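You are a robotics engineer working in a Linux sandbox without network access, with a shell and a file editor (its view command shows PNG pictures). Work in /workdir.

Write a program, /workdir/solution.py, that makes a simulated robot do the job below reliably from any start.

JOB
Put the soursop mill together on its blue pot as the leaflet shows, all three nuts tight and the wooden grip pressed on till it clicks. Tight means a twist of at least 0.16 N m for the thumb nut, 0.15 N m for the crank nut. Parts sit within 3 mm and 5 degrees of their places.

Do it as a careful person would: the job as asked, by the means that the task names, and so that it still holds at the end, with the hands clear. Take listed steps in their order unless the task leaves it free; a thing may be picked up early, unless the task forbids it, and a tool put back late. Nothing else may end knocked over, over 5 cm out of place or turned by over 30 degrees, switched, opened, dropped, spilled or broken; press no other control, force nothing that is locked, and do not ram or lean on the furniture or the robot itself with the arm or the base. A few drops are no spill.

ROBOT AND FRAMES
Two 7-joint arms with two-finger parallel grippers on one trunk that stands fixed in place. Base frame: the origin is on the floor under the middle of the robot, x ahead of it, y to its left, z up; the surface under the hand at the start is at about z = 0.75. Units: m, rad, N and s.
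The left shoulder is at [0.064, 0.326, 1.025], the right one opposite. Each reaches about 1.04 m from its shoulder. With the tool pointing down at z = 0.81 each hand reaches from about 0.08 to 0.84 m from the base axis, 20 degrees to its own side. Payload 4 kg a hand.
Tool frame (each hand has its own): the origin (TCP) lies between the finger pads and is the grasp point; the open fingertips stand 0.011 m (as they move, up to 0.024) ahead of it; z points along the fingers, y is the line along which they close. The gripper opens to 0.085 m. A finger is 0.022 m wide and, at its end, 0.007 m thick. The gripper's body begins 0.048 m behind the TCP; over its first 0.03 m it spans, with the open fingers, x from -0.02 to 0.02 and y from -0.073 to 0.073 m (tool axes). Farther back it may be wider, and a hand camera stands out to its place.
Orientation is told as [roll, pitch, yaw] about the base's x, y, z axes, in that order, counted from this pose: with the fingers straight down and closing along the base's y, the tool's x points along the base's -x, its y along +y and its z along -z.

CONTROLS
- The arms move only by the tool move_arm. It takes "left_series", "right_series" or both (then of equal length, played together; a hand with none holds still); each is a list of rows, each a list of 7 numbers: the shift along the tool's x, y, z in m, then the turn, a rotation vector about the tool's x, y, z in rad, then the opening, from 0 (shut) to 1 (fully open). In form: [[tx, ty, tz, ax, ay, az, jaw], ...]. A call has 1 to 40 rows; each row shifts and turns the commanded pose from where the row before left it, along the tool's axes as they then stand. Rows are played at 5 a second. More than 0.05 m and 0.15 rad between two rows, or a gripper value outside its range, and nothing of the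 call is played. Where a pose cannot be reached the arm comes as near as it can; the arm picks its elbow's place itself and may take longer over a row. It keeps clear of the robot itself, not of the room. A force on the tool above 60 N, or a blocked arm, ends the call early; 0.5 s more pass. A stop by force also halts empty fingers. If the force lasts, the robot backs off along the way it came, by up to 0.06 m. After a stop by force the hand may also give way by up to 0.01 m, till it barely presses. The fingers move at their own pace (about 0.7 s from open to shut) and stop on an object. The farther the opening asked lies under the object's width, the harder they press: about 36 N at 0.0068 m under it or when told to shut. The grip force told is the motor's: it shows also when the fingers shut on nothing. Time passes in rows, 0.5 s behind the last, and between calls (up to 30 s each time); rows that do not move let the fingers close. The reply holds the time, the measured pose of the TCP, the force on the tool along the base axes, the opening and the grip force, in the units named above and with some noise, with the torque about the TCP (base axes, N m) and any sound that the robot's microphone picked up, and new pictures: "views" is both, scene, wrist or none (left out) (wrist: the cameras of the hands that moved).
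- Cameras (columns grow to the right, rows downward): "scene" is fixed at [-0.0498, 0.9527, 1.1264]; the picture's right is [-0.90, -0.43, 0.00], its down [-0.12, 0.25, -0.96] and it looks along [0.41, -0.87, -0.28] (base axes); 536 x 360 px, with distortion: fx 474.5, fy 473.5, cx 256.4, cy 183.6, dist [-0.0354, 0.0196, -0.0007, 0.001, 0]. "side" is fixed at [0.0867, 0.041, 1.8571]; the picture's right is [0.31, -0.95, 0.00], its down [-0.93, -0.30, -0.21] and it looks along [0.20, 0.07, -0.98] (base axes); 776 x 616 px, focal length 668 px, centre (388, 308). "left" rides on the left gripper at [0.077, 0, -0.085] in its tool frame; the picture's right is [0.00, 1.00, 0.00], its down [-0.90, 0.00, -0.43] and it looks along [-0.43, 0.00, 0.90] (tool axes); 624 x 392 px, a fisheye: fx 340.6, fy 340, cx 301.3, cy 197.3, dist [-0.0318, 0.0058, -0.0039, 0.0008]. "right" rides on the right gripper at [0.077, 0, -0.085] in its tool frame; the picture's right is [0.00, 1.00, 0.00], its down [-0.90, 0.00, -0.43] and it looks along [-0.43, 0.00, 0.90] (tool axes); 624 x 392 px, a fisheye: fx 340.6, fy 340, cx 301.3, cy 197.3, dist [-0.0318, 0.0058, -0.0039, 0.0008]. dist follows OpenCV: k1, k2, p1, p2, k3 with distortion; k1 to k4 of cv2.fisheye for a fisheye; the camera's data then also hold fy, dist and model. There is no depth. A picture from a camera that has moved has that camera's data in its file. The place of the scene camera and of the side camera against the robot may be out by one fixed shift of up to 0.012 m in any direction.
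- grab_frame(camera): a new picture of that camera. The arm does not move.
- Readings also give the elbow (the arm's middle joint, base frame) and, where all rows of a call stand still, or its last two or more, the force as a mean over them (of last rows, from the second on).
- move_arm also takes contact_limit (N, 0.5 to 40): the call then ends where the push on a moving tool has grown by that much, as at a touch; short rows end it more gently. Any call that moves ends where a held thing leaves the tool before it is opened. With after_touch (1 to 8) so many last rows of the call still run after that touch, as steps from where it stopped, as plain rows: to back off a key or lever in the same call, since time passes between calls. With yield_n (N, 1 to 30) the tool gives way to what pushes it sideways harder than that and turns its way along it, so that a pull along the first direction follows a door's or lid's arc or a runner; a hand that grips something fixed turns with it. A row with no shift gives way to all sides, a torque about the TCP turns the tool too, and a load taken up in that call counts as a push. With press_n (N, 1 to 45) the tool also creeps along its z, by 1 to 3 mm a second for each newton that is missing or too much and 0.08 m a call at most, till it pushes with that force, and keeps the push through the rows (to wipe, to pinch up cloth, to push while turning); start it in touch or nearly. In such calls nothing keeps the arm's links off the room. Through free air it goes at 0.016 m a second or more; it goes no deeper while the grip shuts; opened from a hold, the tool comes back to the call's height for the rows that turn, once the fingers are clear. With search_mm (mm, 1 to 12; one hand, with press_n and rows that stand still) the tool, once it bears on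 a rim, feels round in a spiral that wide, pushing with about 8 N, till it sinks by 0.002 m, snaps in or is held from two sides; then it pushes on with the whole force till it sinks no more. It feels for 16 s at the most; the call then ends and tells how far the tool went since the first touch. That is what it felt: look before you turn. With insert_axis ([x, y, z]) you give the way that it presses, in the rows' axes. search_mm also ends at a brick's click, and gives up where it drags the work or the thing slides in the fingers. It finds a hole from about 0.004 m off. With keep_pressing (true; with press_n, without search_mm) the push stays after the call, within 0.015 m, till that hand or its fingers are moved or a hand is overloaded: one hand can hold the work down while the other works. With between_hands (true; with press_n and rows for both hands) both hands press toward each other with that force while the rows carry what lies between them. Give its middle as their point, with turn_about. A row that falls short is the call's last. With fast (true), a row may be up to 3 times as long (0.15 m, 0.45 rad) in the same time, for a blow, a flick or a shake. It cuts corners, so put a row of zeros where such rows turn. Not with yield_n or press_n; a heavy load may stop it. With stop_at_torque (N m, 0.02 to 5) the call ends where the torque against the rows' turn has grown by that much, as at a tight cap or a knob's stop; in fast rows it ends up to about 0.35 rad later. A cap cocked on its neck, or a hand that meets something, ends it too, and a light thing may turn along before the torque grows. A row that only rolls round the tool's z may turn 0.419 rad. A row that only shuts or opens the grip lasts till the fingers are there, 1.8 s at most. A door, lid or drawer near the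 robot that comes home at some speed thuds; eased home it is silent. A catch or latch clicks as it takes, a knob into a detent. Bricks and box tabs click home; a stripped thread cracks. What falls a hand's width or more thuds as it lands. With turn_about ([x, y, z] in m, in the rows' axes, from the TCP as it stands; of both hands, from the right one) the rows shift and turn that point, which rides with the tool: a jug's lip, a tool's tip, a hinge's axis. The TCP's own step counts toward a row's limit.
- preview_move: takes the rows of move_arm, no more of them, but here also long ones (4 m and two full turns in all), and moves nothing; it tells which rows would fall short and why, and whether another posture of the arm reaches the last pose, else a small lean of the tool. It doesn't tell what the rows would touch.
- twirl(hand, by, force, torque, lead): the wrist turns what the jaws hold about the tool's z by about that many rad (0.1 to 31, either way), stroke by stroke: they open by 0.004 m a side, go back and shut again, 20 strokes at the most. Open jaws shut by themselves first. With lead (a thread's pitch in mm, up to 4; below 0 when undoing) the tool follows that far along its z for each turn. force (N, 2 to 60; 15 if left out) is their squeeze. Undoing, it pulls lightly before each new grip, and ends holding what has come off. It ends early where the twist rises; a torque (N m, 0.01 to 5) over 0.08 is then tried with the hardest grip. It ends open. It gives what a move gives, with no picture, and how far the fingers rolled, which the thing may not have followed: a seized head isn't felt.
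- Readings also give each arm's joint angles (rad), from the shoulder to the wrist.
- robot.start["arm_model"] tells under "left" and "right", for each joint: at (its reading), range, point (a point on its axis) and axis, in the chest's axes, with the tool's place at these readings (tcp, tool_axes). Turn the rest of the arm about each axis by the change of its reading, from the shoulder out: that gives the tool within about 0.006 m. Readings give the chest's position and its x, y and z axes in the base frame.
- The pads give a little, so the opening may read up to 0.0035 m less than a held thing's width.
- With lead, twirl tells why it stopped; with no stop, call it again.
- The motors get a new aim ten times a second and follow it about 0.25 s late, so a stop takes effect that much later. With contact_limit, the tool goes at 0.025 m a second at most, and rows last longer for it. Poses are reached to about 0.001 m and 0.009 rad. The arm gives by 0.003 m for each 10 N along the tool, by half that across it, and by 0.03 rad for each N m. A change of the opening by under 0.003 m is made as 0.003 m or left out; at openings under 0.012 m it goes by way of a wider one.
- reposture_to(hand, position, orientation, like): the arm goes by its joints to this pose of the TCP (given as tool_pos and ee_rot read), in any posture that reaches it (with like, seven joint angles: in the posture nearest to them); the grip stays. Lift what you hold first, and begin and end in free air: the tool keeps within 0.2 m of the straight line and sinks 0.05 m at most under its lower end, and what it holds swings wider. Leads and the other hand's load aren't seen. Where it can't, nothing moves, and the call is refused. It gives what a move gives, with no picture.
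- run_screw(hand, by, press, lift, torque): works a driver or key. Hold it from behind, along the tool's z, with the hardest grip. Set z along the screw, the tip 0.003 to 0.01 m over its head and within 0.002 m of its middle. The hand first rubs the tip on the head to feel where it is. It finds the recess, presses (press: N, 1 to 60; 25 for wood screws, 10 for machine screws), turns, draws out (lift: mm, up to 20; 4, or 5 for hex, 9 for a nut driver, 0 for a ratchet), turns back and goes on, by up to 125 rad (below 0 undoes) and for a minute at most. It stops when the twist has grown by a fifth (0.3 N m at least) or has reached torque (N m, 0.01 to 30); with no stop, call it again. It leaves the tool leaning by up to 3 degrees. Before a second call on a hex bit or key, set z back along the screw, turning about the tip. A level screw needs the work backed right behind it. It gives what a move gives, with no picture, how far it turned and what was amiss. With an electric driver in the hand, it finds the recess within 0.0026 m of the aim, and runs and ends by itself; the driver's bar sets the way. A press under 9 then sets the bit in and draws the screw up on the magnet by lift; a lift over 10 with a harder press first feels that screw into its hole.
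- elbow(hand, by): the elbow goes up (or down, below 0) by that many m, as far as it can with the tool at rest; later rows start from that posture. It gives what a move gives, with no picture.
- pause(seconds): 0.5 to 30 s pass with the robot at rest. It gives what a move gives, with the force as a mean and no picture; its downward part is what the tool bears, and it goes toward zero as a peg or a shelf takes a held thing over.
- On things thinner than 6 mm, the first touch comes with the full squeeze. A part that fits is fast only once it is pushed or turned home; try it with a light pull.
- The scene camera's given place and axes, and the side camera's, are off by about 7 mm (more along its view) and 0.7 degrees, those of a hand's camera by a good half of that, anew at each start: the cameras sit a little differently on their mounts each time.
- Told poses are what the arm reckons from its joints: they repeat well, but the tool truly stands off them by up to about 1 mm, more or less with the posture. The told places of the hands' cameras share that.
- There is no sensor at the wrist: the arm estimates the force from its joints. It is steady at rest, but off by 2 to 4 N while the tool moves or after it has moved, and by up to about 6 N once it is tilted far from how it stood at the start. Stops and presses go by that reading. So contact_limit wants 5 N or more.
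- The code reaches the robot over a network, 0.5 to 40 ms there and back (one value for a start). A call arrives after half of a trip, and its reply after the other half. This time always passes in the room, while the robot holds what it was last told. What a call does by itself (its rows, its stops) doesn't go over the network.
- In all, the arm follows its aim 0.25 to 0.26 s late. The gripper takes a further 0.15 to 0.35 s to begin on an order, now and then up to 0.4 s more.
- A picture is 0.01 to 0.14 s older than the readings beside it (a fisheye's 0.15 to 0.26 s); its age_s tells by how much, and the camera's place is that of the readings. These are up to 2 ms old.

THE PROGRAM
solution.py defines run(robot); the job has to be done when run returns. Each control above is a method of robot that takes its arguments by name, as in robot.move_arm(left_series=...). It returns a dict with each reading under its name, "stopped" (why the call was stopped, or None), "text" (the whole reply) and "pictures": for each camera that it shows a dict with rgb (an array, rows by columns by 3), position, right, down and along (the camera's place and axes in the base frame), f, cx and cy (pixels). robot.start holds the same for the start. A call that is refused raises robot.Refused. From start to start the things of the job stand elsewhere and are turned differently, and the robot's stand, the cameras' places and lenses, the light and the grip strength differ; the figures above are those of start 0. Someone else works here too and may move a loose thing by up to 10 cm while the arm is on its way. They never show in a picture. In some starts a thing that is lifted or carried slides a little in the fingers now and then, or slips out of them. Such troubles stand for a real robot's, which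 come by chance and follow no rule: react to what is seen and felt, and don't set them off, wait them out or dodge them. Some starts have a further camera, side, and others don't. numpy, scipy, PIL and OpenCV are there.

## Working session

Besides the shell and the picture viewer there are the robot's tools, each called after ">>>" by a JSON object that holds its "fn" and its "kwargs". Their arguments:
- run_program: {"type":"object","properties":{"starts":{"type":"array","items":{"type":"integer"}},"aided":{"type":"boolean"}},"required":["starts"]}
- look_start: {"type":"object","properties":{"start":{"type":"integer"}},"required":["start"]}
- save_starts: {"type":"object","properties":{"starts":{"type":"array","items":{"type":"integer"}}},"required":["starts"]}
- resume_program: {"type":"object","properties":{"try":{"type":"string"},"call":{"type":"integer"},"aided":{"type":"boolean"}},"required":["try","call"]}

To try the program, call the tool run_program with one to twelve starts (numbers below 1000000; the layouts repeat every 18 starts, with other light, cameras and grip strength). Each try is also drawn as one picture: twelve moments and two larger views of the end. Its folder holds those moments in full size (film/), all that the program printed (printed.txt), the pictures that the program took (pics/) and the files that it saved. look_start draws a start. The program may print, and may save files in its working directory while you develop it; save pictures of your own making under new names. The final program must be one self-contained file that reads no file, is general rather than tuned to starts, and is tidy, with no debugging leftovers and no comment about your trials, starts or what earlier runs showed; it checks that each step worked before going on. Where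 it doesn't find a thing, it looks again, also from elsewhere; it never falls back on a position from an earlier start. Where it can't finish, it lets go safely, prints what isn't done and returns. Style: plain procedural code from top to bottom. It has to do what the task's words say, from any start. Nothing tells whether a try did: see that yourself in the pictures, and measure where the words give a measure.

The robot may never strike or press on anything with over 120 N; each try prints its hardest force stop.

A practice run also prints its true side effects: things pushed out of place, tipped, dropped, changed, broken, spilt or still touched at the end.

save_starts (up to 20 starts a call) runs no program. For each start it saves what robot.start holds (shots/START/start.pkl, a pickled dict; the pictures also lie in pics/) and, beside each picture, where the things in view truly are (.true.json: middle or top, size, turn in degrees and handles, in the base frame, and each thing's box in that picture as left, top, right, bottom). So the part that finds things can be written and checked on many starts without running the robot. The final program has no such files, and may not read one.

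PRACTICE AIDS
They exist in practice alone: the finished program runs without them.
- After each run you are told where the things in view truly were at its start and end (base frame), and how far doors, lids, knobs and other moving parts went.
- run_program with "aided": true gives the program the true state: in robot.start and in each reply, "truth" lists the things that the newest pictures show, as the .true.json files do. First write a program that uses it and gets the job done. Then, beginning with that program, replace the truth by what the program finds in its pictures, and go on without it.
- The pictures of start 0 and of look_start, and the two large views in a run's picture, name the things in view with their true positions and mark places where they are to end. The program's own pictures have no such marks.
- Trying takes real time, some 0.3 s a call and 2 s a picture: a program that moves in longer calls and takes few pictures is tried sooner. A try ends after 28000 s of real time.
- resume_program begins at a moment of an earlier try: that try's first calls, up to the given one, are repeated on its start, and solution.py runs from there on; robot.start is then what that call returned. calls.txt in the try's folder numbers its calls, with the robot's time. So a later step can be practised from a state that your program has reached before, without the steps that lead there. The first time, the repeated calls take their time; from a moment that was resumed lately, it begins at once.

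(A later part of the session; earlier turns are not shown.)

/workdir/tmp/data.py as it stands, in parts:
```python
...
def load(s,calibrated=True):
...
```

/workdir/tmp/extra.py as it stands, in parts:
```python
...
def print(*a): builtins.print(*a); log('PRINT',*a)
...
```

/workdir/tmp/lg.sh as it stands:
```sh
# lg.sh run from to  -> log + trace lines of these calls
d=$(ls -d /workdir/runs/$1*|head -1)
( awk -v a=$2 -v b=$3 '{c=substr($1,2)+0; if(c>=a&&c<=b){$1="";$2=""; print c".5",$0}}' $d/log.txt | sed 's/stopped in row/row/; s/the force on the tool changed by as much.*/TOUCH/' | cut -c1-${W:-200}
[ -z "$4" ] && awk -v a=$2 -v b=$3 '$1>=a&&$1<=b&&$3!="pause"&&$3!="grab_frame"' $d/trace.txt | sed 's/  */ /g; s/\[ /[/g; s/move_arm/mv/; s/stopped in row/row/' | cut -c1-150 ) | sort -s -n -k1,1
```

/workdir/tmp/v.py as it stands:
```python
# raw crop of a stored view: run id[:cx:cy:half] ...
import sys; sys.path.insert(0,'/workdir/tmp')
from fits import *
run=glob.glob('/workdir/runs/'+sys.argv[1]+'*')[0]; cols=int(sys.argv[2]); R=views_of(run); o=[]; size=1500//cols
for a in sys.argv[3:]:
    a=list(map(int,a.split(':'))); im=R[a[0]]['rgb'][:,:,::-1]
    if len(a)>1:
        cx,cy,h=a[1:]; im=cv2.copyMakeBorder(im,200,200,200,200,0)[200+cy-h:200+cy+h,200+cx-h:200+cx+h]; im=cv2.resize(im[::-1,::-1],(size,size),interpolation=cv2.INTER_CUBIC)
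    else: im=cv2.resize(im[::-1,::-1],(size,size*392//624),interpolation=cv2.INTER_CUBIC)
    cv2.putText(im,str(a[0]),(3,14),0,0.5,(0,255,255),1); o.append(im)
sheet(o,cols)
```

```bash
cd /workdir/tmp && grep -n "onseat" ../runs/018_start40/log.txt | cut -c1-200 | head -30
```

```text
25:[147 273s] onseat hopper score 0.09 off [-2.8  0.2  0.6] tilt 1.1 yaw 96.8 seat [489.9  30.6 800.5] tilt 0.0@0 yaw 54.7 TRUE-ME [ 19.7 258.3 -43.4] tilt 0 yaw 6.0
36:[191 344s] onseat hopper score 0.59 off [0. 0. 0.] tilt 0.1 yaw 54.3 seat [490.9  28.4 800.5] tilt 0.0@0 yaw 54.6 TRUE-ME [ 0.1 -0.4 -0.8] tilt 0 yaw -126.0
40:[200 355s] onseat sieve score 0.25 off [ 0.   0.1 -0. ] tilt 0.6 yaw 54.2 seat [490.9  28.4 804. ] tilt 0.0@0 yaw 54.3 TRUE-ME [-183.9  226.5  -45.5] tilt 0 yaw -22.0
52:[243 416s] onseat sieve score 0.63 off [0.1 0.2 0.6] tilt 0.1 yaw 54.2 seat [491.   28.3 803.9] tilt 0.0@0 yaw 54.2 TRUE-ME [-0.   0.4 -0.1] tilt 0 yaw -27.0
57:[255 439s] onseat rotor score 0.34 off [-0.3  0.3 -1.5] tilt 0.9 yaw 116.5 seat [492.1  27.7 809.7] tilt 0.0@156 yaw 54.1 TRUE-ME [ -13.6 -309.9  -51.2] tilt 15 yaw 12.0
69:[301 509s] onseat rotor score 0.62 off [-0.1  0.4 -0.5] tilt 0.0 yaw 53.7 seat [492.5  27.9 809.6] tilt 0.0@165 yaw 54.1 TRUE-ME [-0.4  0.7  0.9] tilt 0 yaw 54.0
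74:[310 524s] onseat spring score 0.21 off [ 0.3  0.3 -7.2] tilt 0.4 yaw 53.7 seat [492.4  28.3 833.5] tilt 0.0@0 yaw 53.7 TRUE-ME [  85.2 -280.5  -68.1] tilt 0 yaw -89.0
87:[352 592s] onseat spring score 0.62 off [-0.2  0.1  0.2] tilt 0.6 yaw 53.6 seat [492.3  28.5 833.4] tilt 0.0@0 yaw 53.7 TRUE-ME [-0.1  0.5  0.7] tilt 0 yaw -91.0
92:[361 605s] onseat bush score 0.33 off [-1.6 -1.8 -5. ] tilt 1.0 yaw 53.8 seat [492.4  28.3 854.9] tilt 0.0@0 yaw 53.7 TRUE-ME [-181.9 -430.4  -94.4] tilt 31 yaw -16.0
114:[434 734s] onseat bush score 0.65 off [ 0.2  0.4 -0.2] tilt 0.5 yaw 53.8 seat [492.1  28.1 854.8] tilt 0.0@0 yaw 53.8 TRUE-ME [-0.3  1.5  1.9] tilt 0 yaw 74.0
120:[443 748s] onseat bar score 0.28 off [ 0.4 -0.3 -5. ] tilt 1.8 yaw 54.1 seat [491.7  27.3 864.8] tilt 0.0@0 yaw 54.1 TRUE-ME [-178.  -290.   -91.7] tilt 0 yaw -88.0
135:[489 822s] onseat bar score 0.61 off [ 0.8 -0.  -0.3] tilt 2.0 yaw 54.0 seat [491.4  27.  864.7] tilt 0.0@0 yaw 54.2 TRUE-ME [-1.1  0.9  1.6] tilt 0 yaw 54.0
140:[500 840s] onseat first thumb nut score 0.12 off [ 1.4  1.9 -1.3] tilt 1.9 yaw 54.6 seat [543.7 101.4 871.1] tilt 0.0@94 yaw 54.6 TRUE-ME [-234.9  316.5 -111.8] tilt 0 yaw 168.0
157:[551 1093s] onseat first thumb nut score 0.61 off [-0.4 -0.1  1.3] tilt 1.2 yaw 52.6 seat [543.9 101.1 870.9] tilt 0.0@160 yaw 52.6 TRUE-ME [ 0.5 -0.2 -0.1] tilt 0 yaw 146.0
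162:[560 1105s] onseat second thumb nut score 0.15 off [ 0.5  0.  -5.9] tilt 0.7 yaw 52.2 seat [433.1 -40.9 871.4] tilt 0.0@19 yaw 52.2 TRUE-ME [110.4 141.9   6.5] tilt 0 yaw 146.0
188:[652 1434s] onseat second thumb nut score 0.59 off [-1.   0.4  0.7] tilt 1.7 yaw 47.9 seat [431.5 -37.2 871.1] tilt 0.0@109 yaw 48.0 TRUE-ME [ 0.4 -0.4  0.2] tilt 0 yaw 45.0
194:[663 1457s] onseat crank score 0.17 off [-0.5  0.1 -1. ] tilt 1.4 yaw 12.1 seat [491.8  29.5 888.8] tilt 0.0@0 yaw 47.5 TRUE-ME [  41.  -158.1 -129.8] tilt 0 yaw -77.0
207:[706 1531s] onseat crank score 0.55 off [-0.1  0.2 -0. ] tilt 2.2 yaw 47.4 seat [492.1  29.9 888.9] tilt 0.0@0 yaw 47.7 TRUE-ME [-0.4  0.5  1.1] tilt 3 yaw 48.0
212:[715 1549s] onseat crank nut score 0.17 off [ 2.2  1.4 -4.2] tilt 3.0 yaw 47.2 seat [492.2  30.5 901. ] tilt 0.0@0 yaw 47.6 TRUE-ME [ -45.7 -162.6 -138.7] tilt 0 yaw 39.0
239:[810 1926s] onseat crank nut score 0.25 off [-0.2  0.4 -1.4] tilt 1.0 yaw 43.4 seat [490.   31.4 900.3] tilt 0.0@0 yaw 43.1 TRUE-ME [0.1 0.3 3.2] tilt 2 yaw 132.0
253:[988 2224s] onseat crank nut score 0.25 off [-0.9 -0.   2. ] tilt 0.3 yaw 45.5 seat [490.2  31.2 900.4] tilt 0.0@0 yaw 43.5 TRUE-ME [ 0.8  0.9 -0.3] tilt 2 yaw 132.0
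267:[1159 2498s] onseat crank nut score 0.25 off [-0.8  1.  -0.3] tilt 1.9 yaw 45.3 seat [490.   31.  900.3] tilt 0.0@0 yaw 43.6 TRUE-ME [0.6 0.2 2.1] tilt 2 yaw 132.0
281:[1336 2795s] onseat crank nut score 0.23 off [-0.1 -0.1 -1.1] tilt 0.8 yaw 43.8 seat [489.9  30.9 900.5] tilt 0.0@0 yaw 43.5 TRUE-ME [-0.   1.2  2.7] tilt 2 yaw 132.0
295:[1514 3093s] onseat crank nut score 0.23 off [-0.3 -0.1 -1.2] tilt 1.4 yaw 44.0 seat [490.1  30.9 900.5] tilt 0.0@0 yaw 43.6 TRUE-ME [-0.   1.1  2.8] tilt 2 yaw 132.0
309:[1691 3398s] onseat crank nut score 0.24 off [-0.5  0.1 -1.2] tilt 0.6 yaw 44.1 seat [490.2  31.  900.3] tilt 0.0@0 yaw 43.6 TRUE-ME [0.2 1.  2.9] tilt 2 yaw 132.0
323:[1862 3660s] onseat crank nut score 0.24 off [-0.3 -0.  -1.4] tilt 0.8 yaw 44.1 seat [490.1  30.9 900.3] tilt 0.0@0 yaw 43.6 TRUE-ME [0.1 1.1 3.1] tilt 2 yaw 132.0
```

```bash
cd /workdir/tmp && python3 v.py 018_start40 3 295 298 301 545 548 551 700 703 706 804 807 810
```

```text
(no output)
```

View /workdir/tmp/m.png

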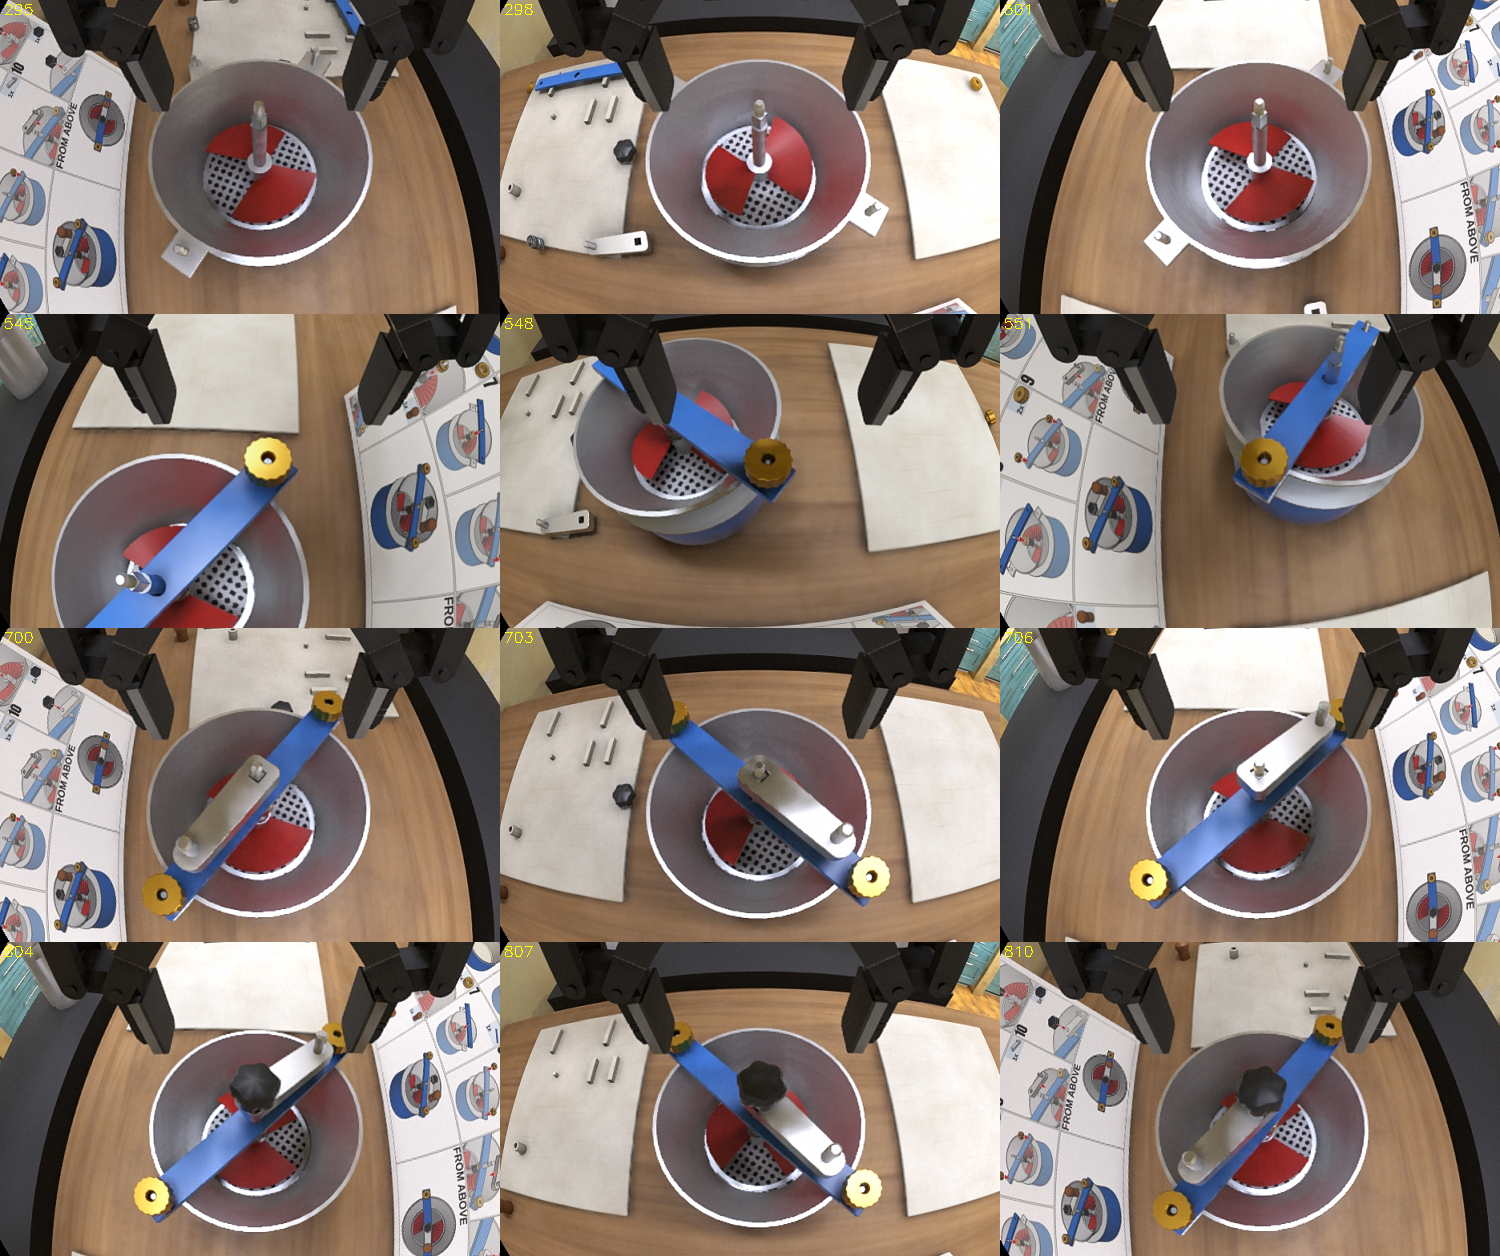

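```bash
cd /workdir && grep -h "heard" runs/018*/log.txt | cut -c1-260; cat tmp/ty.py; for s in 36 38 41; do echo $s; python3 tmp/ty.py 018_start$s 640 1030 | tail -12; done; grep -h "twirl" runs/018_start38/log.txt runs/018_start40/log.txt | tail -14 | cut -c1-420
```

```text
[189 326s] move_arm {} | stopped in row 3 (right hand): the held thing left the tool; the commanded pose is now the measured one | heard: thud
[1003 2233s] move_arm {'contact_limit': 12} |  | heard: snap
[880 1962s] move_arm {'contact_limit': 12} | stopped in row 16 (right hand): the force on the tool changed by as much as was asked; the commanded pose now  | heard: snap
# yaw history of mill parts: ty.py RUN from [to]
import sys,glob,pickle,numpy as np
def stream(f):
    with open(f,'rb') as h:
        while True:
            try: yield pickle.load(h)
            except EOFError: return
run=glob.glob('/workdir/runs/'+sys.argv[1]+'*')[0]; last=None
for r in stream(run+'/views.pkl'):
    if r['id'][1]<int(sys.argv[2]) or (len(sys.argv)>3 and r['id'][1]>int(sys.argv[3])): continue
    s=' '.join(f"{t['name'].split()[-1]}:{t['yaw']:.0f}/t{t['tilt']}/{np.round(np.array(t['centre'])*1000,1).tolist()}" for t in r['truth'] or [] if t['centre'][2]>0.83 and t['name'].split()[-1] in('hopper','rotor','arm','grip') or t['name']=='crank nut' and t['centre'][2]>0.83)
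    if s!=last: print(r['id'][1],s); last=s
36
642 hopper:-121/t0/[480.0, 113.0, 841.0] rotor:-121/t0/[480.0, 114.0, 861.0]
719 hopper:-121/t0/[478.0, 113.0, 841.0] rotor:-120/t0/[479.0, 113.0, 861.0]
791 hopper:-123/t0/[480.0, 114.0, 841.0] rotor:-122/t0/[480.0, 114.0, 861.0]
832 hopper:-123/t0/[480.0, 114.0, 841.0] rotor:-122/t0/[480.0, 114.0, 861.0] arm:58/t3/[496.0, 138.0, 946.0]
843 hopper:-123/t0/[480.0, 114.0, 841.0] rotor:-122/t1/[480.0, 115.0, 861.0] arm:58/t7/[496.0, 140.0, 902.0]
917 hopper:-123/t0/[480.0, 114.0, 841.0] rotor:-122/t1/[480.0, 115.0, 861.0] arm:58/t7/[496.0, 140.0, 902.0] nut:88/t0/[481.0, 116.0, 940.0]
957 hopper:-123/t0/[477.0, 113.0, 841.0] rotor:-133/t3/[477.0, 114.0, 861.0] arm:53/t3/[495.0, 138.0, 904.0] nut:53/t3/[478.0, 116.0, 911.0]
999 hopper:-123/t0/[477.0, 113.0, 841.0] rotor:-133/t3/[477.0, 114.0, 861.0] arm:53/t3/[495.0, 138.0, 904.0] nut:53/t3/[478.0, 116.0, 911.0] grip:28/t2/[512.0, 160.0, 961.0]
1014 hopper:-123/t0/[477.0, 113.0, 841.0] rotor:-132/t3/[477.0, 114.0, 861.0] arm:55/t3/[495.0, 139.0, 904.0] nut:54/t3/[479.0, 116.0, 911.0] grip:27/t3/[512.0, 162.0, 920.0]
1028 hopper:-123/t0/[477.0, 113.0, 841.0] rotor:-134/t3/[477.0, 114.0, 861.0] arm:53/t3/[495.0, 139.0, 904.0] nut:53/t3/[478.0, 117.0, 911.0] grip:26/t3/[512.0, 162.0, 920.0]
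38
650 hopper:54/t0/[588.0, 36.0, 841.0] rotor:53/t0/[588.0, 36.0, 861.0] arm:53/t6/[605.0, 60.0, 903.0]
692 hopper:54/t0/[588.0, 36.0, 841.0] rotor:53/t0/[588.0, 36.0, 861.0] arm:53/t6/[605.0, 60.0, 903.0] nut:-127/t0/[589.0, 37.0, 940.0]
726 hopper:53/t0/[587.0, 36.0, 841.0] rotor:46/t2/[587.0, 37.0, 861.0] arm:50/t2/[606.0, 59.0, 904.0] nut:-157/t2/[588.0, 38.0, 911.0]
41
640 hopper:59/t0/[539.0, 139.0, 841.0] rotor:-121/t0/[540.0, 139.0, 861.0]
704 hopper:59/t0/[539.0, 139.0, 841.0] rotor:-121/t0/[540.0, 139.0, 861.0] arm:60/t0/[554.0, 163.0, 947.0]
715 hopper:59/t0/[539.0, 139.0, 841.0] rotor:-121/t0/[539.0, 139.0, 861.0] arm:59/t6/[555.0, 164.0, 903.0]
798 hopper:59/t0/[539.0, 139.0, 841.0] rotor:-121/t0/[539.0, 139.0, 861.0] arm:59/t6/[555.0, 164.0, 903.0] nut:-121/t0/[540.0, 139.0, 942.0]
836 hopper:59/t0/[539.0, 139.0, 841.0] rotor:-127/t2/[539.0, 140.0, 861.0] arm:58/t2/[555.0, 165.0, 904.0] nut:-144/t2/[540.0, 141.0, 911.0]
876 hopper:59/t0/[539.0, 139.0, 841.0] rotor:-127/t2/[539.0, 140.0, 861.0] arm:58/t2/[555.0, 165.0, 904.0] nut:-144/t2/[540.0, 141.0, 911.0] grip:-158/t0/[570.0, 188.0, 960.0]
891 hopper:59/t0/[538.0, 138.0, 841.0] rotor:-126/t2/[538.0, 138.0, 861.0] arm:58/t3/[554.0, 164.0, 904.0] nut:-144/t2/[540.0, 140.0, 911.0] grip:-158/t3/[570.0, 188.0, 921.0]
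905 hopper:59/t0/[538.0, 138.0, 841.0] rotor:-127/t2/[538.0, 139.0, 861.0] arm:58/t3/[554.0, 164.0, 904.0] nut:-144/t2/[540.0, 140.0, 911.0] grip:-158/t3/[569.0, 188.0, 921.0]
919 hopper:59/t0/[538.0, 138.0, 841.0] rotor:-126/t2/[538.0, 139.0, 861.0] arm:59/t3/[554.0, 164.0, 904.0] nut:-143/t2/[539.0, 140.0, 911.0] grip:-158/t3/[569.0, 189.0, 921.0]
933 hopper:59/t0/[538.0, 138.0, 841.0] rotor:-126/t2/[538.0, 139.0, 861.0] arm:59/t3/[554.0, 164.0, 904.0] nut:-143/t2/[539.0, 140.0, 911.0] grip:-157/t3/[568.0, 189.0, 921.0]
952 hopper:59/t0/[538.0, 138.0, 841.0] rotor:-125/t2/[538.0, 139.0, 861.0] arm:59/t3/[553.0, 164.0, 904.0] nut:-142/t2/[539.0, 140.0, 911.0] grip:-157/t3/[568.0, 189.0, 921.0]
966 hopper:59/t0/[538.0, 138.0, 841.0] rotor:-124/t2/[538.0, 139.0, 861.0] arm:60/t3/[553.0, 165.0, 904.0] nut:-141/t2/[539.0, 140.0, 911.0] grip:-156/t3/[567.0, 190.0, 921.0]
[635 1349s] twirl {'hand': 'left', 'by': 15, 'lead': 1.0, 'torque': 0.1} | the twist at the wrist rose to the torque asked for | fingers rolled: 8.308 / strokes: 5 / stopped: the twist at the wrist rose to the torque asked for
[638 1404s] twirl {'hand': 'left', 'by': 0.4, 'lead': 1.0, 'torque': 0.28} | the twist at the wrist rose to the torque asked for | fingers rolled: 0.017 / strokes: 2 / stopped: the twist at the wrist rose to the torque asked for
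[757 1614s] twirl {'hand': 'right', 'by': 15, 'lead': 1.0, 'torque': 0.1} |  | fingers rolled: 14.992 / strokes: 6
[760 1678s] twirl {'hand': 'right', 'by': 15, 'lead': 1.0, 'torque': 0.1} |  | fingers rolled: 12.741 / strokes: 5
[763 1740s] twirl {'hand': 'right', 'by': 15, 'lead': 1.0, 'torque': 0.1} | the twist at the wrist rose to the torque asked for | fingers rolled: 11.449 / strokes: 6 / stopped: the twist at the wrist rose to the torque asked for
[766 1810s] twirl {'hand': 'right', 'by': 0.4, 'lead': 1.0, 'torque': 0.28} |  | fingers rolled: 0.401 / strokes: 1
[769 1818s] twirl {'hand': 'right', 'by': 0.4, 'lead': 1.0, 'torque': 0.28} |  | fingers rolled: 0.401 / strokes: 1
[772 1826s] twirl {'hand': 'right', 'by': 0.4, 'lead': 1.0, 'torque': 0.28} |  | fingers rolled: 0.401 / strokes: 1
[775 1834s] twirl {'hand': 'right', 'by': 0.4, 'lead': 1.0, 'torque': 0.28} |  | fingers rolled: 0.401 / strokes: 1
[778 1841s] twirl {'hand': 'right', 'by': 0.4, 'lead': 1.0, 'torque': 0.28} |  | fingers rolled: 0.401 / strokes: 1
[781 1855s] twirl {'hand': 'right', 'by': 0.4, 'lead': 1.0, 'torque': 0.28} |  | fingers rolled: 0.401 / strokes: 1
[784 1863s] twirl {'hand': 'right', 'by': 0.4, 'lead': 1.0, 'torque': 0.28} |  | fingers rolled: 0.401 / strokes: 1
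[787 1877s] twirl {'hand': 'right', 'by': 0.4, 'lead': 1.0, 'torque': 0.28} |  | fingers rolled: 0.401 / strokes: 1
[790 1886s] twirl {'hand': 'right', 'by': 0.4, 'lead': 1.0, 'torque': 0.28} |  | fingers rolled: 0.401 / strokes: 1
```

```bash
cd /workdir && for d in runs/016* runs/017* runs/018*; do grep -H "left the tool\|slipped out" $d/log.txt | cut -c1-150; done; python3 - <<'E'
import pickle,sys
sys.path.insert(0,'/workdir')
c,st=pickle.load(open('/workdir/runs/018_start36/cp_end.pkl','rb'))
print(list(st['now'])); print(st['now'].get('heard'))
E
```

```text
runs/016_start22/log.txt:[288 505s] move_arm {} | stopped in row 7 (right hand): the held thing left the tool; the commanded pose is now the measured 
runs/016_start22/log.txt:[288 507s] PRINT bush: the right hand met something: stopped in row 7 (right hand): the held thing left the tool; the command
runs/016_start22/log.txt:[539 1134s] move_arm {} | stopped in row 3 (left hand): the held thing left the tool; the commanded pose is now the measured 
runs/016_start22/log.txt:[542 1138s] PRINT second thumb nut: the second thumb nut slipped out of the fingers
runs/016_start31/log.txt:[385 700s] move_arm {} | stopped in row 3 (right hand): the held thing left the tool; the commanded pose is now the measured 
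runs/016_start31/log.txt:[385 701s] PRINT bar: the right hand met something: stopped in row 3 (right hand): the held thing left the tool; the commande
runs/016_start31/log.txt:[452 802s] move_arm {} | stopped in row 6 (right hand): the held thing left the tool; the commanded pose is now the measured 
runs/016_start31/log.txt:[452 804s] PRINT bar: the right hand met something: stopped in row 6 (right hand): the held thing left the tool; the commande
runs/017_start36/log.txt:[88 164s] move_arm {} | stopped in row 3 (right hand): the held thing left the tool; the commanded pose is now the measured o
runs/017_start36/log.txt:[88 165s] PRINT Trouble: the grip slipped out of the fingers.
runs/017_start40/log.txt:[125 229s] move_arm {} | stopped in row 4 (right hand): the held thing left the tool; the commanded pose is now the measured 
runs/017_start40/log.txt:[125 230s] PRINT Trouble: the grip slipped out of the fingers.
runs/018_start36/log.txt:[90 167s] move_arm {} | stopped in row 1 (right hand): the held thing left the tool; the commanded pose is now the measured o
runs/018_start36/log.txt:[90 167s] PRINT Trouble: the grip slipped out of the fingers.
runs/018_start36/log.txt:[189 326s] move_arm {} | stopped in row 3 (right hand): the held thing left the tool; the commanded pose is now the measured 
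runs/018_start36/log.txt:[189 327s] PRINT Trouble: the grip slipped out of the fingers.
runs/018_start36/log.txt:[625 1040s] move_arm {} | stopped in row 4 (left hand): the held thing left the tool; the commanded pose is now the measured 
runs/018_start36/log.txt:[625 1042s] PRINT Trouble: the first thumb nut slipped out of the fingers.
runs/018_start36/log.txt:[1022 2262s] move_arm {} | stopped in row 2 (right hand): the held thing left the tool; the commanded pose is now the measure
runs/018_start36/log.txt:[1022 2263s] PRINT Trouble: the right hand met something: stopped in row 2 (right hand): the held thing left the tool; the co
runs/018_start36/log.txt:[1036 2282s] move_arm {} | stopped in row 2 (right hand): the held thing left the tool; the commanded pose is now the measure
runs/018_start36/log.txt:[1036 2283s] PRINT Trouble: the right hand met something: stopped in row 2 (right hand): the held thing left the tool; the co
runs/018_start36/log.txt:[1050 2302s] move_arm {} | stopped in row 2 (right hand): the held thing left the tool; the commanded pose is now the measure
runs/018_start36/log.txt:[1050 2302s] PRINT Trouble: the right hand met something: stopped in row 2 (right hand): the held thing left the tool; the co
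runs/018_start36/log.txt:[1064 2322s] move_arm {} | stopped in row 2 (right hand): the held thing left the tool; the commanded pose is now the measure
runs/018_start36/log.txt:[1064 2323s] PRINT Trouble: the right hand met something: stopped in row 2 (right hand): the held thing left the tool; the co
runs/018_start36/log.txt:[1078 2342s] move_arm {} | stopped in row 2 (right hand): the held thing left the tool; the commanded pose is now the measure
runs/018_start36/log.txt:[1078 2343s] PRINT Trouble: the right hand met something: stopped in row 2 (right hand): the held thing left the tool; the co
runs/018_start36/log.txt:[1114 2405s] move_arm {} | stopped in row 2 (right hand): the held thing left the tool; the commanded pose is now the measure
runs/018_start36/log.txt:[1114 2406s] PRINT Trouble: the right hand met something: stopped in row 2 (right hand): the held thing left the tool; the co
runs/018_start41/log.txt:[899 2000s] move_arm {} | stopped in row 2 (right hand): the held thing left the tool; the commanded pose is now the measured
runs/018_start41/log.txt:[899 2001s] PRINT Trouble: the right hand met something: stopped in row 2 (right hand): the held thing left the tool; the com
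runs/018_start41/log.txt:[913 2022s] move_arm {} | stopped in row 2 (right hand): the held thing left the tool; the commanded pose is now the measured
runs/018_start41/log.txt:[913 2023s] PRINT Trouble: the right hand met something: stopped in row 2 (right hand): the held thing left the tool; the com
runs/018_start41/log.txt:[927 2041s] move_arm {} | stopped in row 2 (right hand): the held thing left the tool; the commanded pose is now the measured
runs/018_start41/log.txt:[927 2042s] PRINT Trouble: the right hand met something: stopped in row 2 (right hand): the held thing left the tool; the com
runs/018_start41/log.txt:[960 2089s] move_arm {} | stopped in row 2 (right hand): the held thing left the tool; the commanded pose is now the measured
runs/018_start41/log.txt:[960 2090s] PRINT Trouble: the right hand met something: stopped in row 2 (right hand): the held thing left the tool; the com
runs/018_start42/log.txt:[91 164s] move_arm {} | stopped in row 3 (right hand): the held thing left the tool; the commanded pose is now the measured o
runs/018_start42/log.txt:[91 165s] PRINT Trouble: the grip slipped out of the fingers.
['stopped', 'text', 'clock', 'left_tool_pos', 'left_ee_rot', 'left_wrist_force', 'left_torque', 'left_grip_width', 'left_gripper_force', 'left_joint angles', 'left_elbow', 'right_tool_pos', 'right_ee_rot', 'right_wrist_force', 'right_torque', 'right_grip_width', 'right_gripper_force', 'right_joint angles', 'right_elbow', 'chest position', 'chest axes', 'truth', 'arm_model', 'left_mean force', 'right_mean force', "left joints allow a turn about the tool's z of", "right joints allow a turn about the tool's z of", 'stopped in row 1 (right hand)', 'stopped in row 13 (right hand)', 'heard', 'stopped in row 3 (right hand)', 'stopped in row 20 (left hand)',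 'stopped in row 31 (right hand)', 'stopped in row 4 (left hand)', 'stopped in row 12 (left hand)', 'fingers rolled', 'strokes', 'stopped in row 9 (left hand)', 'stopped in row 10 (right hand)', 'stopped in row 2 (right hand)', 'stopped in row 17 (right hand)', 'stopped in row 8 (right hand)', 'stopped in row 7 (right hand)', 'stopped in row 9 (right hand)']
snap
```

```bash
cd /workdir && sh tmp/lg.sh 018_start36 994 1010; sh tmp/lg.sh 018_start41 872 887;  sh tmp/lg.sh 018_start40 748 770
```

```text
994.5   taken pinch 26.8 now 26.8 off plan [0.18 0. 0.04]
995 2219.8 mv right 4 [425.3 -113.9 955.5] [0.23 0. -174.18] F[1.4 -0.8 0.6] T[0.09 -0.28 0. ] w26.8 
997 2224.9 reposture_to right 0 [512.1 159.8 986.4] [0.46 -0.23 173.38] F[-0.5 -2.8 3.6] T[0.48 -0.39 0.17] w26.8 
999.5   inhand grip 999 score 0.53 px 3.1 d [ 0.2 -0.5 -1.2] [ 0.8 -2.3 0. ]
1000 2227.0 mv right 2 [511.9 160.1 969. ] [0.29 0.11 173.38] F[-0.3 -0.8 2.9] T[0.16 -0.41 0.26] w26.8 
1002 2232.6 mv right 20 [512.4 160.4 947.4] [0.29 -0.52 173.26] F[2.1 -1. 7.1] T[0.24 -0.01 0.39] w26.8 6 
1002.5   lower grip short 0.0 [512.1 160.2] F [ 2.1 -1. 7.1]
1003 2235.1 mv right 10 [513.8 163.6 941.1] [-0.8 0.11 173.38] F[1.7 2.3 17.3] T[0.24 -0.43 0.5 ] w26.8 12 
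1003.5   move_arm {'contact_limit': 12} | | heard: snap
1004 2235.8 mv right 1 [513.8 163.6 940.9] [-0.8 0.11 173.38] F[1.8 2.5 17.4] T[0.21 -0.44 0.5 ] w26.8 12 
1005 2236.6 mv right 1 [513.8 163.6 940.9] [-0.8 0.11 173.38] F[1.7 2.4 17.2] T[0.25 -0.45 0.49] w26.8 12 
1006 2237.3 mv right 1 [513.8 163.6 940.8] [-0.8 0.11 173.38] F[1.6 2.4 17.3] T[0.24 -0.46 0.49] w26.8 12 
1006.5   PRESSED False F [ 1.6 2.4 17.3]
1007 2239.7 mv right 3 [513.3 163.1 941.2] [-1.32 0.06 173.38] F[1.3 -1.2 2.2] T[0.29 -0.06 0.37] w37.2 
1008 2240.7 mv right 2 [512.2 160. 937.7] [0.17 -0.69 173.32] F[1.2 1.7 1.7] T[-0.2 -0.1 0.12] w37.2 
1009 2242.1 mv right 4 [512.2 160.1 977.2] [0.17 -0.8 173.32] F[-1.3 1.8 0.2] T[-0.1 -0.49 0.04] w37.2 
1010.5   CHECKPOINT 1010_grip real 3912 cpu 230 rss 273
872 1951.3 mv right 3 [532.7 -104.6 855.6] [-0.29 15.13 179.91] F[-1.6 0.6 -2.5] T[0.01 -0.48 0.1 ] w26.6 
873.5   taken pinch 26.6 now 26.6 off plan [-0.2 0. 0.52]
874 1956.6 reposture_to right 0 [565.4 187.6 986.8] [-0.06 15.3 178.13] F[-0.2 0.5 -2.1] T[-0.04 -0.23 0.22] w26.6 
876.5   inhand grip 876 score 0.39 px 1.1 d [ 0.5 0. -1.2] [ 0. -0.9 0. ]
877 1958.7 mv right 2 [565.4 187.2 969.8] [-0.52 15.07 178.02] F[-0.8 0.8 -0.1] T[-0.12 -0.12 0.16] w26.6 
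879 1962.5 mv right 20 [565.5 188.2 962.8] [-0.57 15.07 178.02] F[-2. 2. 0.7] T[-0.22 -0.39 0.07] w26.6 6 row 12 (right hand): the forc
879.5   move_arm {'contact_limit': 6} | row 12 (right hand): TOUCH
879.5   lower grip short 14.2 [569.8 188.5] F [-2. 2. 0.7]
880 1966.3 mv right 18 [566.4 189.2 946.5] [-0.8 15.58 178.02] F[-0.5 0.6 1. ] T[0.17 -0.46 0.22] w26.6 12 row 16 (right hand): the forc
880.5   move_arm {'contact_limit': 12} | row 16 (right hand): TOUCH
881 1968.4 mv right 9 [565.5 189.4 946.5] [-1.09 15.01 178.13] F[-1. 1.9 0.1] T[0.3 -0.45 0.13] w26.6 12 row 8 (right hand): the force
881.5   move_arm {'contact_limit': 12} | row 8 (right hand): TOUCH
882 1970.7 mv right 9 [566.1 189.2 945.6] [-0.63 15.18 178.19] F[-1. 1.1 -0.5] T[0.34 -0.33 0.13] w26.6 12 row 9 (right hand): the force
882.5   move_arm {'contact_limit': 12} | row 9 (right hand): TOUCH
883 1972.7 mv right 9 [565.2 188.9 946. ] [-0.52 14.84 178.19] F[-1. 3. -0.5] T[0.21 -0.37 0.11] w26.6 12 row 7 (right hand): the force
883.5   move_arm {'contact_limit': 12} | row 7 (right hand): TOUCH
883.5   PRESSED False F [-1. 3. -0.5]
884 1974.0 mv right 3 [564.8 187.7 945.3] [0.23 14.55 177.9 ] F[-3.3 -0.2 -1. ] T[0.04 -0.42 0.19] w36.6 
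885 1974.9 mv right 2 [562.3 187.9 955.8] [0.23 14.67 177.9 ] F[-2.5 1.5 -1.4] T[-0.23 -0.42 0.06] w36.6 
886 1976.3 mv right 4 [552.2 188.3 993.5] [0.23 14.55 177.9 ] F[-2.4 0.6 -1.2] T[-0.03 -0.44 0.13] w36.6 
887.5   CHECKPOINT 887_grip real 3451 cpu 166 rss 324
748 1599.9 mv right 14 [492.8 29.7 936.2] [0. 0. -177.33] F[2.4 2.5 0.5] T[-0.49 0.19 -0.1 ] w29.6 6 row 11 (right hand): the forc
748.5   move_arm {'contact_limit': 6} | row 11 (right hand): TOUCH
748.5   lower crank nut short 7.3 [492.6 29.7] F [2.4 2.5 0.5]
748.5   FENCE
749 1601.8 mv left 3 [360. 500.1 1149.9] [0. 0. 180.02] F[2.5 -1.7 -1.2] T[0.3 0.38 -0.24] w30.0 
750 1605.5 mv left 13 [567.1 144.5 949. ] [-0.63 -65.03 -117. ] F[0.8 0.7 -2.1] T[-0.21 0.41 -0.11] w30.0 
752 1607.6 mv left 3 [547. 104.3 928.4] [-0.52 -64.97 -117.11] F[0.5 1.5 -2.7] T[-0.17 0.39 -0.18] w30.0 
754 1610.3 mv left 6 [538.8 88.7 920.8] [0.29 -64.8 -117.8 ] F[1.3 3.1 -3.4] T[-0.44 0.48 -0.38] w30.0 8 
755 1611.8 mv left 3 [539. 88.4 920.7] [0.23 -64.92 -117.69] F[1.6 2.8 -3.5] T[-0.4 0.47 -0.34] w12.2 
756 1613.7 mv left 7 [537.1 90.2 920.3] [0.23 -64.92 -116.08] F[-1.7 0.4 -2.2] T[-0.07 0.17 -0.05] w12.2 
757 1676.2 twirl right 0 [490.7 29.2 935.8] [-0.4 0.23 43.09] F[2.1 -0.1 -0.3] T[-0.09 0.26 -0.26] w44.1 
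757.5   twirl {'hand': 'right', 'by': 15, 'lead': 1.0, 'torque': 0.1} | | fingers rolled: 14.992 / strokes: 6
758 1676.9 mv right 1 [490.5 29. 933.4] [0.11 -0.11 43.09] F[1.7 1.3 -0.9] T[-0.17 0.21 -0.28] w44.1 
760 1738.5 twirl right 0 [489.4 28.6 932.1] [-0.29 -0.23 33.12] F[2.5 -0.3 -0.5] T[-0.02 0.28 -0.17] w44.8 
760.5   twirl {'hand': 'right', 'by': 15, 'lead': 1.0, 'torque': 0.1} | | fingers rolled: 12.741 / strokes: 5
761 1739.2 mv right 1 [489.7 28.5 932.2] [-0.11 0.23 33.12] F[2.5 -0.8 -0.6] T[-0.01 0.34 -0.17] w44.8 
763 1808.2 twirl right 0 [489.7 30.1 932.4] [0.11 0. 138.48] F[1.8 1.2 -0.8] T[-0.29 0.19 -0.16] w45.2 the twist at the wrist rose to the torqu
763.5   twirl {'hand': 'right', 'by': 15, 'lead': 1.0, 'torque': 0.1} | the twist at the wrist rose to the torque asked for | fingers rolled: 11.449 / strokes: 6 / stopped: the twist at the wrist rose
764 1809.0 mv right 1 [489.8 30.1 930.2] [0.11 0. 138.48] F[1.7 2.2 -0.3] T[-0.38 0.29 -0.15] w45.2 
766 1816.5 twirl right 0 [489.7 30.6 930.3] [-0.17 0. 115.28] F[2.5 1.3 -0.2] T[-0.26 0.42 -0.12] w44.1 
766.5   twirl {'hand': 'right', 'by': 0.4, 'lead': 1.0, 'torque': 0.28} | | fingers rolled: 0.401 / strokes: 1
767 1817.3 mv right 1 [489.7 30.6 930.3] [-0.17 0. 115.28] F[2.5 1.3 -0.2] T[-0.28 0.41 -0.12] w44.1 
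769 1824.3 twirl right 0 [489.5 30.3 929.8] [0.29 0.11 92.7 ] F[1.5 -0.2 -0.4] T[-0.04 0.21 -0.29] w44.1 
769.5   twirl {'hand': 'right', 'by': 0.4, 'lead': 1.0, 'torque': 0.28} | | fingers rolled: 0.401 / strokes: 1
770 1825.0 mv right 1 [489.7 30.5 929.8] [-0.23 0. 92.7 ] F[0.8 0. -1.4] T[-0.05 0.18 -0.24] w44.1 
```

```bash
cd /workdir && for x in "016_start22 288" "016_start22 539" "016_start31 385" "016_start31 452" "017_start36 88" "017_start40 125" "018_start36 90" "018_start36 189" "018_start36 625" "018_start42 91"; do set -- $x; echo "== $x"; awk -v a=$(($2-9)) -v b=$2 '$1>=a&&$1<=b&&$3!="pause"&&$3!="grab_frame"' runs/$1/trace.txt | sed 's/  */ /g; s/\[ /[/g; s/move_arm/mv/; s/ F\[.* w/ w/' | sed 's/\] \[.*\] w/] w/' | cut -c1-70 | tail -5; done
```

```text
== 016_start22 288
282 499.6 mv right 6 [307.5 -409.9 780.1] w42.8 8 
283 501.3 mv right 3 [307.6 -410.2 780.3] w23.0 
284 502.4 mv right 3 [307.4 -409.4 790.3] w23.0 
285 503.8 mv right 4 [308.1 -409.5 830.8] w23.0 
288 507.0 mv right 10 [427.2 -291.9 834.4] w0.0 stopped in row 7 (righ
== 016_start22 539
532 1127.7 reposture_to left 0 [416.4 508. 819.1] w44.6 
535 1129.7 mv left 2 [415.4 507.9 801.7] w44.6 
537 1132.4 mv left 6 [416.3 508.7 779. ] w44.6 8 
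538 1134.1 mv left 3 [415.8 508.5 778.3] w25.9 
539 1135.7 mv left 3 [416.2 507.5 789.5] w0.0 stopped in row 3 (left h
== 016_start31 385
380 694.5 mv right 2 [319.4 -191. 814.5] w43.6 
382 697.3 mv right 6 [319.5 -191.3 792.6] w43.6 8 
383 699.0 mv right 3 [319.5 -191.3 792.8] w24.0 
384 700.2 mv right 3 [320.1 -190.6 802.9] w24.0 
385 701.1 mv right 4 [319.8 -191.1 836.9] w0.0 stopped in row 3 (right
== 016_start31 452
444 785.4 mv right 3 [319.7 -191.3 903.5] w24.0 
446 790.4 reposture_to right 0 [420. 169.9 960.8] w24.0 
449 801.0 reposture_to right 0 [425.7 167.5 961.1] w24.0 
452 803.8 mv right 13 [416.4 152.6 961. ] w0.0 stopped in row 6 (right
== 017_start36 88
82 157.8 mv right 2 [509.7 -102. 795.3] w47.2 
84 160.6 mv right 6 [515.9 -118.2 782.6] w47.2 8 
85 162.3 mv right 3 [515.7 -118. 782.7] w26.4 
87 163.7 mv right 4 [515.8 -118.1 799.4] w26.4 
88 164.8 mv right 3 [515.4 -118.2 832.9] w0.0 stopped in row 3 (right 
== 017_start40 125
117 223.7 mv right 3 [277.4 -14.5 779.8] w26.2 
119 225.1 mv right 4 [277.1 -14.2 796.4] w26.2 
120 226.2 mv right 3 [277.2 -14.3 830.7] w26.2 
122 228.1 mv right 2 [275.9 -6.5 833. ] w26.2 
125 230.5 mv right 4 [275.8 -6.9 799.2] w0.0 stopped in row 4 (right h
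== 018_start36 90
84 161.3 mv right 6 [516.1 -118.3 782.3] w47.2 8 
85 163.0 mv right 3 [516.2 -118.4 782.2] w26.4 
87 164.4 mv right 4 [515.8 -118.4 799.1] w26.4 
88 165.5 mv right 3 [515.9 -118.7 832.9] w26.8 
90 167.2 mv right 15 [516.4 -118.4 833.2] w0.0 stopped in row 1 (right
== 018_start36 189
184 314.9 mv right 4 [464.5 -106.4 932.3] w26.4 
186 318.8 reposture_to right 0 [536.4 134.4 908. ] w26.4 
187 321.6 reposture_to right 0 [525.7 222.2 915.5] w26.4 
188 326.4 reposture_to right 0 [509.6 -115.4 932.3] w26.4 
189 327.2 mv right 3 [509.8 -114.7 859.7] w0.0 stopped in row 3 (right
== 018_start36 625
617 1033.8 mv left 13 [358.1 509.6 828.6] w45.2 
620 1035.9 mv left 2 [358.9 508.6 808.6] w45.2 
622 1038.7 mv left 6 [358.4 508.8 787.9] w45.2 8 
623 1040.4 mv left 3 [359. 508.9 788. ] w24.8 
625 1041.8 mv left 4 [358.6 508.8 804. ] w0.0 stopped in row 4 (left h
== 018_start42 91
85 158.4 mv right 2 [551.2 -172.7 803. ] w47.2 
87 161.2 mv right 6 [562.4 -164.3 786.9] w47.2 8 
88 162.9 mv right 3 [562.1 -164.3 786.7] w26.7 
90 164.4 mv right 4 [561.7 -164.1 803.4] w26.7 
91 165.4 mv right 3 [561.9 -163.9 837. ] w0.0 stopped in row 3 (right 
```

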